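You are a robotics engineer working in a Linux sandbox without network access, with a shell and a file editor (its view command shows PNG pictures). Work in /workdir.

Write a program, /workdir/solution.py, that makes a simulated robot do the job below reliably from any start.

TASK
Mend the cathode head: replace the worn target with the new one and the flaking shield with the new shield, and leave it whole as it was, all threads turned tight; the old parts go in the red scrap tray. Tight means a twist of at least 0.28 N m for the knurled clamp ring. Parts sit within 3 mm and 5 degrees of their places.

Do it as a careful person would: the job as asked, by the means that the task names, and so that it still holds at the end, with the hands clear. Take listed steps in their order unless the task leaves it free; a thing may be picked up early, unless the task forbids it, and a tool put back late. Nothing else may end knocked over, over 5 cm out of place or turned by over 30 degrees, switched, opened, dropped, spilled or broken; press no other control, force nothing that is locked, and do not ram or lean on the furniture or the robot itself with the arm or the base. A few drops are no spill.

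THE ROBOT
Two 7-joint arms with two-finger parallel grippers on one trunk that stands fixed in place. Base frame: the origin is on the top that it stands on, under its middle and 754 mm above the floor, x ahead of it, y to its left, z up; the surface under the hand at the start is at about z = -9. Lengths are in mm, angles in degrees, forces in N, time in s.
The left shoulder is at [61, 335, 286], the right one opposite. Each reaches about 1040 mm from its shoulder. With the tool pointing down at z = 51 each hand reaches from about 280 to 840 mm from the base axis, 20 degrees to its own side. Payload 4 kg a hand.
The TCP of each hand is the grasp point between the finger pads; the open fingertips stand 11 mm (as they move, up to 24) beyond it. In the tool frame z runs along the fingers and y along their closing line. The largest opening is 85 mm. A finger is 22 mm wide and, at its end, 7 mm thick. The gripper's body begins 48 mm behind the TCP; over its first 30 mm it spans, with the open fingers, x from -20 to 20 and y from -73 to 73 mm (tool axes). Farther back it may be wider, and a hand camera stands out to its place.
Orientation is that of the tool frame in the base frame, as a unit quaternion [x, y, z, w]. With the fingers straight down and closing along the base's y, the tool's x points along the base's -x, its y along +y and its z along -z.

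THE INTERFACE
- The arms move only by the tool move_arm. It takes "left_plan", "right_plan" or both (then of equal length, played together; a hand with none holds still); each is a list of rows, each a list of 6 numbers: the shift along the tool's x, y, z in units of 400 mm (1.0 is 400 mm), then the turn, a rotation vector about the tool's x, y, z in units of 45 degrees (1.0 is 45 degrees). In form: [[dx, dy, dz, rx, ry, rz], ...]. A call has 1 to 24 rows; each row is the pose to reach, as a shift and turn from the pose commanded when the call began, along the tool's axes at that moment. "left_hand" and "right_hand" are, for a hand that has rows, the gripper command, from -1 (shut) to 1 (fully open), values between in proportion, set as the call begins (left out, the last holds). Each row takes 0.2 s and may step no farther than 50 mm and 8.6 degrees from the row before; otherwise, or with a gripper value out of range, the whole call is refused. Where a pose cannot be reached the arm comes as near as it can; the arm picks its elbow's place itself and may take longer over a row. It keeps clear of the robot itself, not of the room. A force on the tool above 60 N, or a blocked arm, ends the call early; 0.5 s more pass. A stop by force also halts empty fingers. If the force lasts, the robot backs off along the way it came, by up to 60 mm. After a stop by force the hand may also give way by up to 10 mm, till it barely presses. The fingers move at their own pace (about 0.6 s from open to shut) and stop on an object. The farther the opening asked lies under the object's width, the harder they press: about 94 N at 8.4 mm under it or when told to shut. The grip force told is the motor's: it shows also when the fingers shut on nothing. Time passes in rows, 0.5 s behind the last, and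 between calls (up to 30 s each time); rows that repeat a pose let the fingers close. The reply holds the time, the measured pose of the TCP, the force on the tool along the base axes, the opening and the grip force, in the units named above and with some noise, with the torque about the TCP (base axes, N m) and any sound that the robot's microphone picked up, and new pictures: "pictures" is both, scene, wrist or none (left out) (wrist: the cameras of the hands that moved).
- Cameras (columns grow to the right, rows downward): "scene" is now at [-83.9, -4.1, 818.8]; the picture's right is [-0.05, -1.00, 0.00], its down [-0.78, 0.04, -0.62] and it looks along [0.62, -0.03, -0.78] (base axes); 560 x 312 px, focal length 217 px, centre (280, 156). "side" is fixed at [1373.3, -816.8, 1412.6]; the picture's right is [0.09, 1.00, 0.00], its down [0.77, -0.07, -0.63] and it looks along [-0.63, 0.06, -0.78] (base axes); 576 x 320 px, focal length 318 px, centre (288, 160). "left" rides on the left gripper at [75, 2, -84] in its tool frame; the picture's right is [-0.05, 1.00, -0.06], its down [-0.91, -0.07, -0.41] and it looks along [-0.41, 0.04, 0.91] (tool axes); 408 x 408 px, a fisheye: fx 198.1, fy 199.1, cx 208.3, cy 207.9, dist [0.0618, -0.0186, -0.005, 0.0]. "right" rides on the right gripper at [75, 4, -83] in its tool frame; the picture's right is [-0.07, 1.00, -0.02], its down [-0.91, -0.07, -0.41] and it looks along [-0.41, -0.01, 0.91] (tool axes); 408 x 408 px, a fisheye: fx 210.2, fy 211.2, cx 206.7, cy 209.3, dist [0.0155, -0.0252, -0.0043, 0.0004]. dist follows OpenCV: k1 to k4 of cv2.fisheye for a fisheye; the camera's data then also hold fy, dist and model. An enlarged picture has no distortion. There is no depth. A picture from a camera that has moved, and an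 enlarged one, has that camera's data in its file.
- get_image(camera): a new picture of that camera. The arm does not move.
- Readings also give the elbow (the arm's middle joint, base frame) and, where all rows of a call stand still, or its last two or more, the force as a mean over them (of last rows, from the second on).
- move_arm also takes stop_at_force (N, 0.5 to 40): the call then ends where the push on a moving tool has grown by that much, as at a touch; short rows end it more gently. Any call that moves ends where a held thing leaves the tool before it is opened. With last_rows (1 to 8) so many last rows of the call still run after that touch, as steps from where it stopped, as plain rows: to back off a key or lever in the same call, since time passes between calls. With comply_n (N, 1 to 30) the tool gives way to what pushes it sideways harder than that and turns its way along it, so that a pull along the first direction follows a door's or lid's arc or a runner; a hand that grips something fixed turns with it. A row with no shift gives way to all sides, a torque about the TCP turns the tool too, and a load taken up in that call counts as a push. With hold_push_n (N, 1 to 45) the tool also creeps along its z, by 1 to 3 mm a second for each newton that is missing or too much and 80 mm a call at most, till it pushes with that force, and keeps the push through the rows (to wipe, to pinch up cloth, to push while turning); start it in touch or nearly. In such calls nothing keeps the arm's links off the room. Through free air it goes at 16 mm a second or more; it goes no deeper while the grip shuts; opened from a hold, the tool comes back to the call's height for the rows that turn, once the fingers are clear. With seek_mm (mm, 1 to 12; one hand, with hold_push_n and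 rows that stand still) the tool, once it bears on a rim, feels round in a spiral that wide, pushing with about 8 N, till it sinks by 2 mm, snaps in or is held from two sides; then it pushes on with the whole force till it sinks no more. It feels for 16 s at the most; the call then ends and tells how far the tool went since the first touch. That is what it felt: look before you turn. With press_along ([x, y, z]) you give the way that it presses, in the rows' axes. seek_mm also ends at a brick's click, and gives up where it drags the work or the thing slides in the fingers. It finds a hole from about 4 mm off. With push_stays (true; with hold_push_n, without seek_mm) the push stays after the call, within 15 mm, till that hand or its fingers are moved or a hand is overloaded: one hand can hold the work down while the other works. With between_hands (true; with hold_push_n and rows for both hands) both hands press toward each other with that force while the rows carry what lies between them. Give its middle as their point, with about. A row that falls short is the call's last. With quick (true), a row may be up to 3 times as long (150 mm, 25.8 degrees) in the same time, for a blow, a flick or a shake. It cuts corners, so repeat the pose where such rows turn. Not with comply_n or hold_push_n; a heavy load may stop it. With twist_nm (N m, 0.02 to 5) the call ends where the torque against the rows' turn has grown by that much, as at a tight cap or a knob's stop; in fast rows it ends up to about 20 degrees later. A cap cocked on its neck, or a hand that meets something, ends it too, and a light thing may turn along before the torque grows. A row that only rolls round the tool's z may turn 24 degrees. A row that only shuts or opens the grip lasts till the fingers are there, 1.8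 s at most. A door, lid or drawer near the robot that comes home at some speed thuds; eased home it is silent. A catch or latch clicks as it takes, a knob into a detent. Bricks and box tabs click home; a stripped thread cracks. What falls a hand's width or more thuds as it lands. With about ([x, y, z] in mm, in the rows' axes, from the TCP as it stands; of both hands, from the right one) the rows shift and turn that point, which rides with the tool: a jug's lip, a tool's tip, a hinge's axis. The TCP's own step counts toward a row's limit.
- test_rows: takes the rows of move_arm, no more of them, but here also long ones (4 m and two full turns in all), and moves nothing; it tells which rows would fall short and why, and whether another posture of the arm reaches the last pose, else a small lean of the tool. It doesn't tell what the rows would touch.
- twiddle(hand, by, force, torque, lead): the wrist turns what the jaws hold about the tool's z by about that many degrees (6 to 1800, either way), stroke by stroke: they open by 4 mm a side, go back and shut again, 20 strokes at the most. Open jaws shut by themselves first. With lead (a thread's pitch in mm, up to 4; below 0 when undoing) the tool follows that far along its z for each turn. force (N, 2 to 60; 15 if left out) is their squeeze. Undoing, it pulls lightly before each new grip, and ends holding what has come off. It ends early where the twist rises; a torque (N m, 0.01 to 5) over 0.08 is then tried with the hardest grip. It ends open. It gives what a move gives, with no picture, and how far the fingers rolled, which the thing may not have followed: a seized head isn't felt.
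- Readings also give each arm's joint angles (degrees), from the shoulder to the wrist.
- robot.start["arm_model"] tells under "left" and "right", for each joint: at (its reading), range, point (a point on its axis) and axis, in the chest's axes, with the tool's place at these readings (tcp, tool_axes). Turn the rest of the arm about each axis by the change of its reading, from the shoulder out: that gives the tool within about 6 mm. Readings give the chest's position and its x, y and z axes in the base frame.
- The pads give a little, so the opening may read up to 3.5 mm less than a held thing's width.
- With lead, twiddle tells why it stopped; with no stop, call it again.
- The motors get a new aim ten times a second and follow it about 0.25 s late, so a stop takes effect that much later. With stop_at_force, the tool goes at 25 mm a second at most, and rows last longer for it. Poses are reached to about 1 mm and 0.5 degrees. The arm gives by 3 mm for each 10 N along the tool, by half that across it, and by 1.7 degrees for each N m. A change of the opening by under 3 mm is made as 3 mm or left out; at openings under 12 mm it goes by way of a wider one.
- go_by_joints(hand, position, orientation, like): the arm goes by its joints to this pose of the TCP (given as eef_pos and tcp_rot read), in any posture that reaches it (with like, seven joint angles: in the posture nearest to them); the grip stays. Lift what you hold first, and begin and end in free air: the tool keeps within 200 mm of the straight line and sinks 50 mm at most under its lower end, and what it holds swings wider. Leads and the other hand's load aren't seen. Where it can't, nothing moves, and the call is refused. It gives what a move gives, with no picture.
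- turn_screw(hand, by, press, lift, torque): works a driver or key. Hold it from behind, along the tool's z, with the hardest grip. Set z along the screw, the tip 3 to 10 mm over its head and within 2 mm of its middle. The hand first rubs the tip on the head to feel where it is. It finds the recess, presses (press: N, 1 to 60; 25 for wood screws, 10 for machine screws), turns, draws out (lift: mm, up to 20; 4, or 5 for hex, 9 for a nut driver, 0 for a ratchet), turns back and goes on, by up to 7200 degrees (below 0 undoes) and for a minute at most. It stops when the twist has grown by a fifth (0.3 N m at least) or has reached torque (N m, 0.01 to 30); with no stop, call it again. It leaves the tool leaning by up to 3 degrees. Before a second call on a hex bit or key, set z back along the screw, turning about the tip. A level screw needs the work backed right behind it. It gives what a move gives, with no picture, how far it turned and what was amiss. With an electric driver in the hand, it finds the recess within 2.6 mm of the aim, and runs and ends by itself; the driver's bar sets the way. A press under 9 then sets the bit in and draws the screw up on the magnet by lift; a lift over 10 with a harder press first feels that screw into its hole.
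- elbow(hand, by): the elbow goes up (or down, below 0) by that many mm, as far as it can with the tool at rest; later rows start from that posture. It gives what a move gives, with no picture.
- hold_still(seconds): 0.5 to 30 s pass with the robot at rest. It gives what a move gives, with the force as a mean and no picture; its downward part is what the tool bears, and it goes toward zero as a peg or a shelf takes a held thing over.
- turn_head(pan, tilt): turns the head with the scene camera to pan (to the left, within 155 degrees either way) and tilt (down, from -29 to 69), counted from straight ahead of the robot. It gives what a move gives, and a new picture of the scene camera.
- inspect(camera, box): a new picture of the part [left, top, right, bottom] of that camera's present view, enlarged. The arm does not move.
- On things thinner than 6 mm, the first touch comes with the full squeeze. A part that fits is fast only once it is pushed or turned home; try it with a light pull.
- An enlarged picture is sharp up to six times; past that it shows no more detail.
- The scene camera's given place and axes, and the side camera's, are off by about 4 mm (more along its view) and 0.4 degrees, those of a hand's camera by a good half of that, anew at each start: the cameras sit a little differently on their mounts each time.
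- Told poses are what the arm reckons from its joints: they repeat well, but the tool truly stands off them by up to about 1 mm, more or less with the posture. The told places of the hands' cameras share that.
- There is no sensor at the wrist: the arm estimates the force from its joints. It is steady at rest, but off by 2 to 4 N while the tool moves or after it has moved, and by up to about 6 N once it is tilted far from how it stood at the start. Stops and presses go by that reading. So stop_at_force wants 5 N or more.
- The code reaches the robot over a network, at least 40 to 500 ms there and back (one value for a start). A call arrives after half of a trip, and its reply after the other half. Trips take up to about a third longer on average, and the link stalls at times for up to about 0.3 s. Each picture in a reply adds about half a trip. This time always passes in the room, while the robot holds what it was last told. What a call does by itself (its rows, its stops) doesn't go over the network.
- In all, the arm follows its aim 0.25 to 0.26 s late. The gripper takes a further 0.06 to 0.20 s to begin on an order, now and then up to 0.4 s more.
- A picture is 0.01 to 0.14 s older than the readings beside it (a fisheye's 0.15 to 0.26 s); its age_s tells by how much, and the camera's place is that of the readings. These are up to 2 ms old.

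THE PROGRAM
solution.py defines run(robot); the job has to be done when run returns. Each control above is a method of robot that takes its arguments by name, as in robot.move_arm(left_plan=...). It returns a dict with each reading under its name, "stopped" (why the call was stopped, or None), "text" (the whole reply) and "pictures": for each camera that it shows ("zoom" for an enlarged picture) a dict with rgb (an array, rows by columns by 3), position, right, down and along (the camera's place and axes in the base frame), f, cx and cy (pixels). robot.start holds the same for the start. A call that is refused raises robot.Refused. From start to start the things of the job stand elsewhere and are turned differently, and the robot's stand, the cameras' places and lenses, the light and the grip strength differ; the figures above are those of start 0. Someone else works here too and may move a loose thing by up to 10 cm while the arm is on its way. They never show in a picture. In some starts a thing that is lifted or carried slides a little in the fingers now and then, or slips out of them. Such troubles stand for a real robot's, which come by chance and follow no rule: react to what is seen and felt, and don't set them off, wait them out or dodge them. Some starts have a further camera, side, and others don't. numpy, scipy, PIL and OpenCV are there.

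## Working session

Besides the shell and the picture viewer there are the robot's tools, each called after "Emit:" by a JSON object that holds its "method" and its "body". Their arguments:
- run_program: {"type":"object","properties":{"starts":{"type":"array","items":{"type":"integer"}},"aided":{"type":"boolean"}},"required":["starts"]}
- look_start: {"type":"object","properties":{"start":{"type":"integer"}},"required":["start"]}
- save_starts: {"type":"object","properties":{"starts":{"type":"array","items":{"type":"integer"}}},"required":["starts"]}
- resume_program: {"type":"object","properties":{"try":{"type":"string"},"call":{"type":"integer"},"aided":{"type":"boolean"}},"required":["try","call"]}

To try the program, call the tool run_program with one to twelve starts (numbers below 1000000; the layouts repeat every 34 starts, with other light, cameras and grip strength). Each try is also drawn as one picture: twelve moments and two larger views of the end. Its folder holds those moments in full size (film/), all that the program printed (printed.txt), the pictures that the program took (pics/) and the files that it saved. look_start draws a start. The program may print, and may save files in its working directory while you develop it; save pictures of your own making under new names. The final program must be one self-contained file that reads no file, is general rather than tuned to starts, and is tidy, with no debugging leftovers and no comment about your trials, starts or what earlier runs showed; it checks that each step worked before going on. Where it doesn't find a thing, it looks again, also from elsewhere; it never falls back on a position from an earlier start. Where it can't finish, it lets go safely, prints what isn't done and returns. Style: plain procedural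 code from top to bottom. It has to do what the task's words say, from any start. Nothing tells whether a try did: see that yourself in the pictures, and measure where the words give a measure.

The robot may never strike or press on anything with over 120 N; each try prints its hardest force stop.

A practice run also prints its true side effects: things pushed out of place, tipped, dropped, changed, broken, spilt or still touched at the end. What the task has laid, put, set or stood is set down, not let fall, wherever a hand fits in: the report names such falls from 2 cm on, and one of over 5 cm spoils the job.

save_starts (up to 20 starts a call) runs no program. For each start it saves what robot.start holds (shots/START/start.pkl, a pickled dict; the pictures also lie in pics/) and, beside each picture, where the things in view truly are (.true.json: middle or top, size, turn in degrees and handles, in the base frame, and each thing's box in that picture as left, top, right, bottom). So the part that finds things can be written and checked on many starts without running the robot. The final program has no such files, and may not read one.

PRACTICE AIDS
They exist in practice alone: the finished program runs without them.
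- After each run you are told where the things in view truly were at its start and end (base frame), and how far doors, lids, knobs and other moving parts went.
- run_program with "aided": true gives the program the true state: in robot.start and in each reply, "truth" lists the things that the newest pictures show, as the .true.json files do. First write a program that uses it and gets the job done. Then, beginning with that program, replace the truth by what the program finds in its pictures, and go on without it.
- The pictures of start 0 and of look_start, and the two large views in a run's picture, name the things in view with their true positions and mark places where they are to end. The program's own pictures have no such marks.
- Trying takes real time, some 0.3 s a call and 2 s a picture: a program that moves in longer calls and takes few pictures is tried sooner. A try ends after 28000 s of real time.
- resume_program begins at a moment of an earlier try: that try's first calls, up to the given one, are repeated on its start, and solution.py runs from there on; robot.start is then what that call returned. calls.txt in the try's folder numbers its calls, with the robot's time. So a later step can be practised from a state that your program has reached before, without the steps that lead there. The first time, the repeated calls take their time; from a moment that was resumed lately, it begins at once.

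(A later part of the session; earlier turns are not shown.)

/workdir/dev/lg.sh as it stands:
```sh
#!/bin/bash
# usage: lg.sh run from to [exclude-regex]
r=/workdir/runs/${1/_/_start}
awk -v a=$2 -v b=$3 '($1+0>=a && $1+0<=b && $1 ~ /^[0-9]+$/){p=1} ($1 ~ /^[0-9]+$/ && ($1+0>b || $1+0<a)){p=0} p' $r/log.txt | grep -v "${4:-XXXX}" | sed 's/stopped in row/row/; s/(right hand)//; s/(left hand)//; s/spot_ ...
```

```bash
cd /workdir && ls && wc -l src/*.py && cat dev/build.sh && W=170 dev/lg.sh 035_42 136 920 "> sight\|plan_grip\|still_there" | head -80
```

```text
__pycache__
dev
old
pics
runs
shots
solution.py
src
start0
  200 src/a_motion.py
  257 src/b_vision.py
  291 src/c_look.py
  172 src/d_plan.py
  274 src/e_handle.py
  113 src/f_ring.py
   62 src/g_run.py
 1369 total
#!/bin/bash
cd /workdir
cat src/[a-z]_*.py > solution.py
[ "$1" = final ] || cat dev/debug.py >> solution.py
python -m py_compile solution.py && wc -l solution.py
 138 266 clamp ring [560.07 25.51 22.47] 40 -> True [559.89 25.05 19.45] tilt 1.3 q [1.0] TRUE [561.0, 25.0] [0.0, 23.0] tilt 0 yaw -137.0
 138 266 > fetch left clamp ring board
 140 271 clamp ring [559.89 25.05 19.45] 16 -> True [560.41 25.44 22.66] tilt 0.2 q [1.0] TRUE [561.0, 25.0] [0.0, 23.0] tilt 0 yaw -137.0
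 142 272 move {'stop_at_f': '8'} [560.1, 25.4, 27.5] R(az-31,lean0.2) F [-0.3, -2.4, -0.5] T 0.0 w 67.0 g 0.0 
 143 274 move {'left_hand': '0.14'} [560.2, 25.3, 27.4] R(az-31,lean0.2) F [-0.9, -1.8, 0.1] T -0.04 w 53.6 g 22.3 
 145 277 measure_hold left -> True (clamp ring,[0.02 0.01 5.18],[0. -0. -1.]) q [0.92] w 53.6
 145 277 > set_down left board
 147 280 measure_hold left -> True (clamp ring,[0. -0.26 4.96],[0. -0. -1.]) q [0.92] w 53.6
 148 280 move {'stop_at_f': '6'} [559.9, 26.5, 27.3] R(az-31,lean0.2) F [-1.5, -1.8, 0.3] T -0.07 w 53.6 g 22.3 row 10 : FORCE
 148 282 > release left
 149 282 move {'left_hand': '0.50'} [559.9, 26.5, 27.3] R(az-31,lean0.2) F [-1.7, -1.4, 0.5] T -0.06 w 64.1 g 0.1 
 153 290 clamp ring [560.03 26.73 22.34] 40 -> True [559.52 26.37 19.51] tilt 1.6 q [1.0] TRUE [560.0, 27.0] [0.0, 23.0] tilt 0 yaw -137.0
 155 294 move {'stop_at_f': '8'} [564.9, 22.9, 22.2] R(az-31,lean26.7) F [-0.1, -1.9, 0.5] T -0.25 w 67.3 g 0.0 
 156 297 move {'left_hand': '0.07'} [565.1, 22.4, 23.4] R(az-31,lean26.5) F [1.7, -1.8, 4.1] T -0.22 w 46.1 g 0.3 
 159 307 move {'stop_at_f': '6'} [545.9, 33.4, 50.0] R(az-32,lean88.2) F [-0.6, 0.4, -2.7] T -0.16 w 46.1 g 0.1 row 19 : FORCE
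 160 312 move {'left_hand': '0.57'} [546.0, 33.4, 50.0] R(az-31,lean88.2) F [-0.4, -0.3, -3.2] T -0.1 w 67.3 g 0.1 
 161 315 FLIPPED clamp ring
 163 320 new target [664.86 -46.06 14.32] 40 -> True [661.89 -47.88 10.54] tilt 0.5 q [1.0] TRUE [662.0, -48.0] [0.0, 11.0] tilt 0 yaw -128.0
 163 320 > fetch left new target board
 165 324 new target [661.89 -47.88 10.54] 16 -> True [662.35 -47.61 11.23] tilt 0.3 q [1.0] TRUE [662.0, -48.0] [0.0, 11.0] tilt 0 yaw -128.0
 167 326 move {'stop_at_f': '8'} [662.5, -47.5, 25.7] R(az-32,lean0.2) F [-0.3, -1.1, -0.4] T 0.0 w 54.0 g 0.0 
 168 327 move {'left_hand': '-0.16'} [663.4, -47.6, 26.1] R(az-32,lean0.2) F [-0.1, -1.1, -0.1] T 0.0 w 40.3 g 21.7 
 170 330 measure_hold left -> True (new target,[-0.34 0.05 15.49],[0.01 -0. -1. ]) q [0.93] w 40.3
 170 330 > set_down left board
 175 336 measure_hold left -> True (new target,[-0.41 -0.1 15.55],[0.01 -0. -1. ]) q [0.93] w 40.3
 176 336 move {'stop_at_f': '6'} [464.0, 73.1, 26.2] R(az-32,lean0.2) F [0.6, -0.8, -0.3] T -0.1 w 40.3 g 21.5 row 15 : FORCE
 176 340 > release left
 177 340 move {'left_hand': '0.19'} [464.0, 73.2, 26.1] R(az-32,lean0.2) F [0.5, -0.7, -0.6] T -0.11 w 50.8 g 0.0 
 181 347 clamp ring [559.52 26.37 19.51] 40 -> False TRUE [527.0, 114.0] [0.0, 23.0] tilt 0 yaw -135.0
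 182 347 clamp ring [559.52 26.37 19.51] 130 -> True [525.95 113.99 19.11] tilt 0.6 q [1.0] TRUE [527.0, 114.0] [0.0, 23.0] tilt 0 yaw -135.0
 184 349 new target [463.69 73.44 10.65] 40 -> True [463.72 72.75 10.44] tilt 0.3 q [1.0] TRUE [464.0, 73.0] [0.0, 11.0] tilt 0 yaw -128.0
 186 353 move {'stop_at_f': '8'} [471.2, 68.1, 25.9] R(az-32,lean34.9) F [0.8, 0.0, 0.6] T 0.06 w 53.6 g 0.1 
 187 356 move {'left_hand': '-0.23'} [471.4, 68.1, 27.4] R(az-32,lean35.1) F [1.1, 0.4, 5.6] T -0.02 w 40.3 g 37.1 
 190 364 move {'stop_at_f': '6'} [445.5, 84.8, 44.0] R(az-32,lean43.6) F [-1.3, 0.0, -3.2] T 0.05 w 39.6 g 33.9 
 191 369 move {'stop_at_f': '6'} [445.4, 84.3, 44.1] R(az-32,lean44.4) F [-0.3, -1.0, -3.3] T 0.03 w 39.6 g 34.4 
 192 370 move {'left_hand': '0.26'} [445.8, 84.1, 44.4] R(az-32,lean44.4) F [0.4, -1.2, -3.1] T -0.13 w 53.6 g 0.1 
 193 373 FLIPPED new target
 193 373 > mount new target 1.00
 195 376 new target [463.72 72.75 10.44] 40 -> True [480.17 61.08 10.36] tilt 1.5 q [1.0] TRUE [480.0, 61.0] [0.0, 11.0] tilt 0 yaw -133.0
 195 376 > fetch left new target head
 197 382 new target [480.17 61.08 10.36] 16 -> True [480.35 61.63 11.12] tilt 0.2 q [1.0] TRUE [480.0, 61.0] [0.0, 11.0] tilt 0 yaw -133.0
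 199 383 move {'stop_at_f': '8'} [480.6, 62.0, 26.6] R(az-48,lean0.1) F [-1.8, -2.1, 2.2] T -0.05 w 53.6 g 0.0 
 200 384 move {'left_hand': '-0.16'} [480.8, 62.0, 26.6] R(az-48,lean0.1) F [-1.8, -1.6, 2.2] T -0.02 w 40.3 g 22.3 
 202 388 measure_hold left -> True (new target,[-0.48 -0.12 16.08],[0.01 0. -1. ]) q [0.97] w 40.3
 207 394 measure_hold left -> True (new target,[-0.37 -0.19 15.58],[0.01 -0. -1. ]) q [0.93] w 40.3
 208 394 head [711.22 73.86 14.24] 12 -> True [711.26 73.92 14.42] tilt 0.2 q [0.8] TRUE [712.0, 74.0] [0.0, 45.0] tilt 0 yaw -8.0
 211 396 move {'stop_at_f': '6'} [711.5, 73.9, 69.6] R(az-22,lean0.9) F [1.3, -0.1, -0.3] T -0.13 w 40.3 g 22.2 row 7 : FORCE
 211 399 lower_onto_head left new target [0. 0. 0.] -> -0.05 
 211 399 > release left
 212 399 move {'left_hand': '0.19'} [711.5, 73.9, 69.5] R(az-22,lean0.9) F [1.2, -0.2, -0.7] T -0.13 w 50.8 g 0.1 
 214 402 head [711.26 73.92 14.42] 14 -> True [711.18 73.98 14.08] tilt 0.1 q [0.89] TRUE [712.0, 74.0] [0.0, 45.0] tilt 0 yaw -8.0
 214 402 seat_error left new target -> (-0.30,0.24,0.47) 
 214 402 > mount clamp ring 5.00
 216 405 clamp ring [525.95 113.99 19.11] 40 -> True [525.94 113.04 20.26] tilt 3.0 q [1.0] TRUE [527.0, 114.0] [0.0, 23.0] tilt 0 yaw -135.0
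 216 405 > fetch left clamp ring head
 218 411 clamp ring [525.94 113.04 20.26] 16 -> True [526.5 113.69 22.62] tilt 0.4 q [1.0] TRUE [527.0, 114.0] [0.0, 23.0] tilt 0 yaw -135.0
 220 412 move {'stop_at_f': '8'} [526.1, 113.1, 26.4] R(az-25,lean0.2) F [0.1, -1.2, -2.6] T -0.02 w 67.0 g 0.1 
 221 414 move {'left_hand': '0.14'} [526.0, 113.1, 26.2] R(az-25,lean0.2) F [0.1, -1.2, -1.8] T -0.03 w 53.6 g 22.3 
 223 417 measure_hold left -> True (clamp ring,[0.08 0.1 3.06],[0.01 0. -1. ]) q [0.91] w 53.6
 225 422 measure_hold left -> True (clamp ring,[0.75 -0.25 3.46],[0.01 0. -1. ]) q [0.87] w 53.6
 226 422 head [711.18 73.98 14.08] 12 -> True [711.65 73.93 14.14] tilt 0.1 q [0.72] TRUE [712.0, 74.0] [0.0, 45.0] tilt 0 yaw -8.0
 229 424 move {'stop_at_f': '6'} [711.1, 73.9, 63.7] R(az-22,lean0.1) F [-0.5, -2.4, -0.7] T 0.1 w 53.6 g 22.4 row 18 : FORCE
 229 428 lower_onto_head left clamp ring [0. 0. 0.] -> 3.13 
 229 428 > release left
 230 428 move {'left_hand': '0.50'} [711.1, 73.9, 63.6] R(az-22,lean0.1) F [-0.8, -2.5, -0.9] T 0.08 w 64.1 g 0.0 
 232 432 head [711.65 73.93 14.14] 14 -> True [711.28 73.81 14.39] tilt 0.1 q [0.99] TRUE [712.0, 74.0] [0.0, 45.0] tilt 0 yaw -8.0
 232 432 seat_error left clamp ring -> (3.45,0.15,0.24) 
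Stopped because end of test. Not done: tightening the clamp ring; putting the new shield on; pressing the new shield home; a last look at the flaking shield; a last look 
 234 438 END cpu 7
```

```bash
cd /workdir && cat src/a_motion.py src/b_vision.py
```

```text
import cv2
import numpy as np
from scipy.spatial.transform import Rotation

UP = np.array([0.0, 0.0, 1.0])
HANDS = ("left", "right")
WRIST = 309.5
REACH = (246.0, 731.0)
PARK_Z, HIGH_Z = 480.0, 380.0

W = {}


class Stuck(Exception):
    """The job can't go on."""


class Setback(Exception):
    """A step went wrong and may be tried again."""


def unit(v):
    return v / np.linalg.norm(v)


def flat(v):
    return np.array([v[0], v[1], 0.0])


def apart(a, b):
    return float(np.hypot(a[0] - b[0], a[1] - b[1]))


def heading(degrees):
    return np.array([np.cos(np.radians(degrees)), np.sin(np.radians(degrees)), 0.0])


def bearing(v):
    return float(np.degrees(np.arctan2(v[1], v[0])))


def wrap(degrees):
    return (degrees + 180.0) % 360.0 - 180.0


def angle(a, b):
    return float(np.degrees(np.arccos(np.clip(a @ b, -1.0, 1.0))))


def turn(vector):
    return cv2.Rodrigues(np.radians(np.asarray(vector, float)))[0]


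def turn_of(matrix):
    return Rotation.from_matrix(matrix).as_rotvec(degrees=True)


def swing(a, b):
    """The shortest turn, as a rotation vector, that takes direction a to direction b."""
    axis = np.cross(a, b)
    size = np.linalg.norm(axis)
    return (axis / size if size > 1e-9 else heading(0)) * angle(a, b)


def frame(azimuth, lean=0.0):
    """Tool axes: fingers down, camera toward azimuth, fingers leaning toward the camera's side."""
    x = heading(azimuth)
    return np.column_stack([x, np.cross(-UP, x), -UP]) @ turn([0, lean, 0])


def lean_and_azimuth(R):
    lean = swing(-UP, R[:, 2])
    return lean, bearing(turn(-lean) @ R[:, 0])


def pose(hand):
    reply = W["reply"]
    return np.array(reply[hand + "_eef_pos"], float), Rotation.from_quat(reply[hand + "_tcp_rot"]).as_matrix()


def opening(hand):
    return float(W["reply"][hand + "_gripper_width"])


def tip(width):
    """How far the fingertips stand beyond the TCP at this opening."""
    return float(np.interp(width, [0, 20, 37, 50, 60, 72, 85], [24, 24, 22.8, 20.8, 18.9, 15.6, 10.8]))


def shoulder(hand):
    return W["shoulder"][hand]


def partner(hand):
    return HANDS[1 - HANDS.index(hand)]


def to_wrist(hand, p, R):
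    return p - WRIST * R[:, 2] - shoulder(hand)


def roll_of(hand, p, R):
    return wrap(lean_and_azimuth(R)[1] - bearing(to_wrist(hand, p, R)))


def within_reach(hand, p, R):
    """R, leaned as little as is needed for the arm to reach p."""
    for _ in range(120):
        arm = to_wrist(hand, p, R)
        length = np.linalg.norm(arm)
        if REACH[0] <= length <= REACH[1]:
            break
        R = turn(np.cross(unit(flat(arm)), UP) * (0.5 if length > REACH[1] else -0.5)) @ R
    return R


def note(reply):
    W["reply"] = reply
    W["heard"] += str(reply.get("heard", ""))
    return reply


def rows_through(start, poses):
    """The poses, with others put between those that lie too far apart for one row."""
    rows = []
    for (p0, R0), (p1, R1) in zip([start] + poses, poses):
        shift, change = np.linalg.norm(p1 - p0), turn_of(R0.T @ R1)
        only_rolls = np.hypot(change[0], change[1]) < 0.01 and shift < 0.1
        count = int(max(shift / 48, np.linalg.norm(change) / (23.5 if only_rolls else 8.3))) + 1
        rows += [(p0 + t * (p1 - p0), R0 @ turn(t * change)) for t in np.arange(1, count + 1) / count]
    return rows


def play(hand, poses, width=None, lag=3.0, **options):
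    """Runs the poses as rows, and keeps track of the commanded pose. Tells why it stopped, or None."""
    W["parked"].discard(hand)
    while poses:
        (p0, R0), poses = W["aim"][hand], rows_through(W["aim"][hand], poses)
        part, poses = poses[:24], poses[24:]
        order = {hand + "_plan": [np.r_[R0.T @ (p - p0) / 400, turn_of(R0.T @ R) / 45].tolist() for p, R in part]}
        if width is not None:
            order[hand + "_hand"] = float(np.clip(width / 42.5 - 1, -1, 1))
        reply = note(W["robot"].move_arm(**order, **options))
        (p, R), (p1, R1) = pose(hand), part[-1]
        arrived = np.linalg.norm(p - p1) < lag and np.linalg.norm(turn_of(R.T @ R1)) < 0.7 * lag
        W["aim"][hand] = (p1, R1) if arrived and not reply["stopped"] and "hold_push_n" not in options else (p, R)
        if reply["stopped"]:
            return reply["stopped"]
    return None


def line(hand, p1, R1, step, start=None):
    """Poses along a straight line, rolling the way that keeps the wrist off its stops."""
    p0, R0 = start or W["aim"][hand]
    (lean0, azimuth0), (lean1, azimuth1) = lean_and_azimuth(R0), lean_and_azimuth(R1)
    sweep = wrap(bearing(to_wrist(hand, p1, R1)) - bearing(to_wrist(hand, p0, R0)))
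    spin = sweep + roll_of(hand, p1, R1) - roll_of(hand, p0, R0)
    count = int(max(np.linalg.norm(p1 - p0) / step, np.hypot(spin, np.linalg.norm(lean1 - lean0)) / 6.5)) + 1
    poses = []
    for t in np.arange(1, count + 1) / count:
        p = p0 + t * (p1 - p0)
        poses.append((p, within_reach(hand, p, turn(lean0 + t * (lean1 - lean0)) @ frame(azimuth0 + t * spin))))
    return poses


def go(hand, p, R=None, step=35.0, width=None, rest=0, **options):
    poses = line(hand, np.asarray(p, float), W["aim"][hand][1] if R is None else R, step)
    return play(hand, poses + poses[-1:] * rest, width, **options)


def fingers(hand, width):
    play(hand, [W["aim"][hand]], width)


def wound_up(hand):
    """Whether the arm has drifted into a posture from which a joint may soon come to its end."""
    joints = np.array(W["reply"][hand + "_joint angles"], float)
    return joints[1] < -25 or np.abs(joints[[0, 2, 4]]).max() > 135


def high_over(hand, p):
    out = flat(p - shoulder(hand))
    return flat(shoulder(hand)) + unit(out) * np.clip(np.linalg.norm(out), 280, 590) + HIGH_Z * UP


def park(hand):
    if hand in W["parked"]:
        return
    go(hand, high_over(hand, pose(hand)[0]))
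    outward = 35.0 if hand == "left" else -35.0
    p, R = flat(shoulder(hand)) + 330 * heading(outward) + PARK_Z * UP, frame(outward)
    try:
        note(W["robot"].go_by_joints(hand=hand, position=p.tolist(), like=[-35, 4, 0, 70, 0, 106, 0],
                                     orientation=Rotation.from_matrix(R).as_quat().tolist()))
        W["aim"][hand] = (p, R) if np.linalg.norm(pose(hand)[0] - p) < 3 else pose(hand)
    except W["robot"].Refused:
        go(hand, p, R)
    W["parked"].add(hand)


# Shapes at scale 1. A part's pose is the middle of its top face and its axis (the head's: the flange's top).
# Faces, the top one and then the foot: colour, the radii at which it is read, and the circles that are seen there.
# A circle: radius, depth under the face, sign of the brightness step outward (0: either), weight.
SHIELD_TOP, SHIELD_FOOT = [(20.4, 0, 0, 1), (29.5, 1.05, 0, 0.4)], [(27.3, 0, 0, 1), (29.5, 44.0, 0, 1)]
TARGET_FOOT = ("copper", [4, 10, 15], [(19.05, 0, 0, 1)])
SHAPES = {
    "head": dict(radius=72.0, height=14.0, faces=[("steel", [56, 67], [(63.0, 0, 1, 1), (59.6, 0, -1, 1)])]),
    "flaking shield": dict(radius=29.5, height=45.0, faces=[("gold", [22.3, 27], SHIELD_TOP),
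                                                            ("gold", [24, 28], SHIELD_FOOT)]),
    "new shield": dict(radius=29.5, height=45.0, faces=[("steel", [22.3, 27], SHIELD_TOP),
                                                        ("steel", [24, 28], SHIELD_FOOT)]),
    "clamp ring": dict(radius=25.0, height=22.0, faces=[("gold", [19, 23], [(16.94, 0, 0, 1), (25.1, 0.45, 0, 0.6)]),
                                                        ("gold", [22, 23.5], [(21.5, 0, 0, 1), (25.1, 0.45, 0, 1)])]),
    "worn target": dict(radius=19.0, height=11.0, faces=[
        ("gold", [3, 16.7], [(14.5, 0, 1, 1), (6.05, 0, -1, 1), (19.05, 0, 0, 0.4)]), TARGET_FOOT]),
    "new target": dict(radius=19.0, height=11.0, faces=[("gold", [4, 10, 15], [(19.05, 0, 0, 1)]), TARGET_FOOT]),
}


def shape(name, key):
    return SHAPES[name][key] * W["scale"]


def middle_of(name, top, axis):
    return top - axis * shape(name, "height") / 2


def half_height(name, axis):
    """How far a part with this axis reaches above and below its middle."""
    return shape(name, "radius") * np.hypot(axis[0], axis[1]) + shape(name, "height") * abs(axis[2]) / 2


def axes_of(picture):
    u, _, v = np.linalg.svd(np.column_stack([picture["right"], picture["down"], picture["along"]]))
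    return u @ v


def trimmed(view, trim):
    return dict(view, p=view["p"] + view["R"] @ trim[:3], R=view["R"] @ turn(trim[3:6]))


def view_of(picture, camera):
    """A pinhole picture, evened in colour and brightness, with the camera's corrected place."""
    rgb = cv2.GaussianBlur(picture["rgb"].astype(np.float32), (0, 0), 0.8) * W["balance"].astype(np.float32)
    view = dict(rgb=rgb * (100 / max(float(rgb.mean()), 1.0)), p=np.array(picture["position"], float),
                R=axes_of(picture), f=picture["f"], centre=np.array([picture["cx"], picture["cy"]]) - 0.5)
    return trimmed(view, W["trim"].get(camera, np.zeros(6)))


def project(view, points):
    q = (points - view["p"]) @ view["R"]
    return q[..., :2] / np.maximum(q[..., 2:], 1.0) * view["f"] + view["centre"]


def sample(image, pixels, outside=np.nan):
    return cv2.remap(image, pixels.astype(np.float32), None, cv2.INTER_LINEAR, borderValue=(outside,) * 4)


def pixel_size(view, point):
    return max((point - view["p"]) @ view["R"][:, 2], 30.0) / view["f"]


def spokes(axis, count):
    """Unit vectors all round the axis (or round each of several)."""
    a = np.cross(axis, [0.8, 0.31, -0.51])
    a /= np.linalg.norm(a, axis=-1, keepdims=True)
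    t = np.arange(count)[:, None] * 2 * np.pi / count
    return np.cos(t) * a[..., None, :] + np.sin(t) * np.cross(axis, a)[..., None, :]


def trace(view, circles, top, axis, width):
    """Edge points near the expected circles: their rays in the camera's axes, and the circle of each."""
    rays, owners = [], []
    pixel = pixel_size(view, top)
    count = int(width / pixel * 4) + 3
    across = np.arange(-count, count + 1) * pixel / 4
    for circle in circles:
        radius, depth, sign = circle[0] * W["scale"], circle[1] * W["scale"], circle[2]
        pixels = project(view, top - depth * axis + spokes(axis, 120)[:, None] * (radius + across)[:, None])
        colours = sample(view["rgb"], pixels)
        step = colours[:, 4:] - colours[:, :-4]
        strength = np.nan_to_num(sign * step.sum(2) / 1.7 if sign else np.linalg.norm(step, axis=2))
        strength = cv2.GaussianBlur(strength, (7, 1), 0)
        peak = (strength[:, 1:-1] > strength[:, :-2]) & (strength[:, 1:-1] >= strength[:, 2:])
        merit = peak * np.sqrt(np.maximum(strength[:, 1:-1], 0)) * (1 - 0.5 * (across[3:-3] / width) ** 2)
        rows, best = np.arange(120), merit.argmax(1)
        clear = peak[rows, best] & (strength[rows, best + 1] > 2.5)
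        found = (pixels[rows, best + 3][clear] - view["centre"]) / view["f"]
        rays.append(np.column_stack([found, np.ones(len(found))]))
        owners += [circle] * len(found)
    return np.vstack(rays), np.array(owners).reshape(-1, 4)


def misfit(view, edges, top, axis, scale):
    rays, middles = edges[0] @ view["R"].T, top - edges[1][:, 1:2] * scale * axis
    hits = view["p"] + rays * ((middles - view["p"]) @ axis / np.minimum(rays @ axis, -0.02))[:, None]
    return np.linalg.norm(hits - middles, axis=1) - edges[1][:, 0] * scale


def solve(residuals, x, spread, tolerance, rounds=6):
    """Robust least squares. residuals(x) gives errors and weights; spread is how far each unknown may be from 0."""
    for _ in range(rounds):
        errors, weights = residuals(x)
        slope = np.column_stack([(residuals(x + 0.01 * e)[0] - errors) / 0.01 for e in np.eye(len(x))])
        weighted = slope.T * (weights / (tolerance ** 2 + errors ** 2) ** 2 * tolerance ** 2)
        x = x - np.linalg.solve(weighted @ slope + np.diag(spread ** -2.0), weighted @ errors + x * spread ** -2.0)
    return x


def confirmed(view, circles, top, axis):
    """The share of the circles that runs along the picture's edges; of a part's far rim only half can be seen."""
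    fine = max(0.7, 1.6 * pixel_size(view, top))
    errors = misfit(view, trace(view, circles, top, axis, 2 * fine), top, axis, W["scale"])
    return float(np.sum(np.abs(errors) < 0.45 * fine)) / sum(60 if circle[1] > 10 else 120 for circle in circles)


def fit(view, circles, top, axis, width=3.0, tilt_spread=10.0):
    """The pose that lays the circles on the picture's edges, and the share of them that is confirmed."""
    fine = max(0.7, 1.6 * pixel_size(view, top))
    for band in np.geomspace(max(width, fine), fine, 4):
        edges, sides = trace(view, circles, top, axis, band), spokes(axis, 4)[:2]
        if len(edges[1]) < 20:
            return top, axis, 0.0

        def residuals(x):
            return misfit(view, edges, top + x[:3], turn(x[3:] @ sides) @ axis, W["scale"]), edges[1][:, 3]

        x = solve(residuals, np.zeros(5), np.array([4, 4, 4, tilt_spread, tilt_spread], float), band / 2.2)
        top, axis = top + x[:3], turn(x[3:] @ sides) @ axis
    return top, axis, confirmed(view, circles, top, axis)


def polish(view, circles, fitted, usual, tilt_spread):
    """A middling fit may have caught on a neighbouring edge: the best of it and of fine fits begun all round it."""
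    top, axis, quality = fitted
    if not 0.28 < quality < 0.85:
        return fitted
    ray = unit(top - view["p"])
    nudges = np.vstack([0 * UP, spokes(ray, 4), 2 * ray, -2 * ray]) * max(1.0, 2 * pixel_size(view, top))
    start = usual if angle(axis, usual) < 20 else axis
    return max([fitted] + [fit(view, circles, top + nudge, start, 1.0, tilt_spread) for nudge in nudges], key=lambda f: f[2])


def likeliest(view, circles, tops, axes, step, count):
    """Of many supposed poses, the few distinct ones whose circles run best along the picture's edges."""
    blur = max(0.45 * step / pixel_size(view, tops.mean(0)), 0.5)
    smooth = cv2.GaussianBlur(view["rgb"], (0, 0), 0.5 * blur)
    gx, gy = (cv2.Sobel(smooth, cv2.CV_32F, *order, scale=0.125 * max(blur, 1)) for order in ((1, 0), (0, 1)))
    grain = cv2.GaussianBlur(np.dstack([(gx * gx - gy * gy).sum(2), (2 * gx * gy).sum(2), (gx * gx + gy * gy).sum(2)]),
                             (0, 0), blur)
    grain = np.ascontiguousarray(grain[..., :2] / (grain[..., 2:] + 40))
    scores = np.zeros(len(tops))
    for first in range(0, len(tops), 8000):
        some = slice(first, first + 8000)
        outward = spokes(axes[some], 24)
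        for radius, depth, *_ in circles:
            pixels = project(view, tops[some, None] + (outward * radius - axes[some, None] * depth) * W["scale"])
            along = np.roll(pixels, 1, 1) - np.roll(pixels, -1, 1)
            u, v, seen = along[..., 0], along[..., 1], sample(grain, pixels, 0)
            scores[some] += (((v * v - u * u) * seen[..., 0] - 2 * u * v * seen[..., 1]) / (u * u + v * v + 1e-9)).mean(1)
    chosen = []
    while len(chosen) < count and scores.max() > 0.08 * len(circles):
        k = scores.argmax()
        chosen.append((tops[k], axes[k]))
        scores[(np.linalg.norm(tops - tops[k], axis=1) < 5 * step) & (axes @ axes[k] > 0.96)] = -1
    return chosen


def has_colour(colour, pixels):
    red = pixels[..., 0] + 1
    green, blue = pixels[..., 1] / red, pixels[..., 2] / red
    if colour == "red":
        return (green < 0.5) & (blue < 0.55) & (blue > 0.6 * green) & (red > 25)
    if colour == "blue":
        return (green > 1.15) & (blue > 1.35)
    if colour == "steel":
        return (abs(green - 1.05) < 0.19) & (abs(blue - 1.08) < 0.28) & (red > 30)
    if colour == "copper":
        return (abs(green - 0.48) < 0.17) & (blue < 0.8 * green) & (red > 25)
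    return (abs(green - 0.8) < 0.22) & (blue < 0.62 * green) & (red > 25)


def face_pixels(view, face, middles, normals, count):
    rings = [middles[:, None] + spokes(normals, count) * radius * W["scale"] for radius in face[1]]
    pixels = project(view, np.concatenate(rings, 1))
    return np.concatenate([sample(view["rgb"], pixels[k:k + 30000], 0) for k in range(0, len(pixels), 30000)])


def colour_share(view, face, middles, normals, count):
    return has_colour(face[0], face_pixels(view, face, middles, normals, count)).mean(1) if len(middles) else np.zeros(0)


def recognise(view, name, guess, shifts, axes, step, least=0.55):
    """The poses of a part that the picture confirms, the best first: near the guess so shifted, with these axes."""
    share, tilt_spread = (0.3, 0.3) if name == "head" else (0.65, 10.0)
    found = []
    for face, sign in zip(SHAPES[name]["faces"], (1, -1)):
        middles, half = middle_of(name, *guess) + shifts, shape(name, "height") / 2
        normals = sign * axes[sign * axes @ unit(view["p"] - middles.mean(0)) > 0.25]
        if not len(normals):
            continue
        usual = unit(normals.mean(0))
        middles = middles[colour_share(view, face, middles + half * usual, usual[None], 5) > 0.17]
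        middles, normals = (middles[:, None] + half * normals).reshape(-1, 3), np.tile(normals, (len(middles), 1))
        keep = colour_share(view, face, middles, normals, 5) > 0.6 * share
        starts = likeliest(view, face[2], middles[keep], normals[keep], step, 8) if keep.any() else []
        fits = sorted((fit(view, face[2], *start, 1.3 * step, tilt_spread) for start in starts), key=lambda f: -f[2])
        if name != "head":
            fits[:3] = [polish(view, face[2], fitted, sign * guess[1], tilt_spread) for fitted in fits[:3]]
        for middle, normal, quality in fits:
            if quality > least and colour_share(view, face, middle[None], normal[None], 24)[0] > share:
                found.append((middle + (sign - 1) * half * normal, sign * normal, quality))
    return sorted(found, key=lambda f: angle(f[1], guess[1]) / 900 - f[2])


def grid(reach, step):
    ticks = np.arange(-int(reach / step), int(reach / step) + 1) * step
    points = np.stack(np.meshgrid(ticks, ticks, [0.0]), -1).reshape(-1, 3)
    return points[np.linalg.norm(points, axis=1) <= reach]


def cone(axis, spread):
    """Directions about 12 degrees apart, all round the axis and up to this far from it."""
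    return np.array([turn(side * tilt) @ axis for tilt in np.arange(0, spread + 1, 12.0)
                     for side in spokes(axis, int(1.5 + 28 * np.sin(np.radians(tilt))))])


def patches(views, colour, centre, reach, heights, step, thin=False):
    """Rectangles (middle, long and short half side, bearing) round what has this colour at all these heights.
    With thin, narrow strips count too where they hang together with a broad area."""
    ticks = np.arange(-reach, reach, step)
    ground = np.stack(np.meshgrid(ticks, ticks, [0.0]), -1)[:, :, 0] + flat(centre)
    common = np.ones(ground.shape[:2], np.uint8)
    for z in heights:
        seen = np.any([has_colour(colour, sample(v["rgb"], project(v, ground + z * UP), 0)) for v in views], 0)
        pieces = cv2.connectedComponents(seen.astype(np.uint8))[1]
        seen = cv2.morphologyEx(seen.astype(np.uint8), cv2.MORPH_OPEN, np.ones((2 * int(5 / step) + 1,) * 2, np.uint8))
        if thin:
            seen = np.isin(pieces, pieces[seen > 0]).astype(np.uint8)
        for outline in cv2.findContours(seen, cv2.RETR_EXTERNAL, cv2.CHAIN_APPROX_SIMPLE)[0]:
            cv2.fillPoly(seen, [cv2.convexHull(outline) if colour == "red" else outline], 1)
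        common &= seen
    found = []
    for outline in cv2.findContours(common, cv2.RETR_EXTERNAL, cv2.CHAIN_APPROX_SIMPLE)[0]:
        middle, sides, degrees = cv2.minAreaRect(outline)
        if cv2.contourArea(outline) > 0.6 * sides[0] * sides[1] > 0:
            found.append(dict(middle=ground[0, 0] + flat(middle) * step, half=(np.sort(sides)[::-1] + 1) * step / 2,
                              bearing=degrees if sides[0] > sides[1] else degrees + 90))
    return sorted(found, key=lambda box: -box["half"].prod())


def outside(box, points):
    """How far the points lie outside a rectangle, seen from above; below 0 inside it."""
    sides = np.column_stack([heading(box["bearing"]), heading(box["bearing"] + 90)])
    return (np.abs((points - box["middle"]) @ sides) - box["half"]).max(-1)
```

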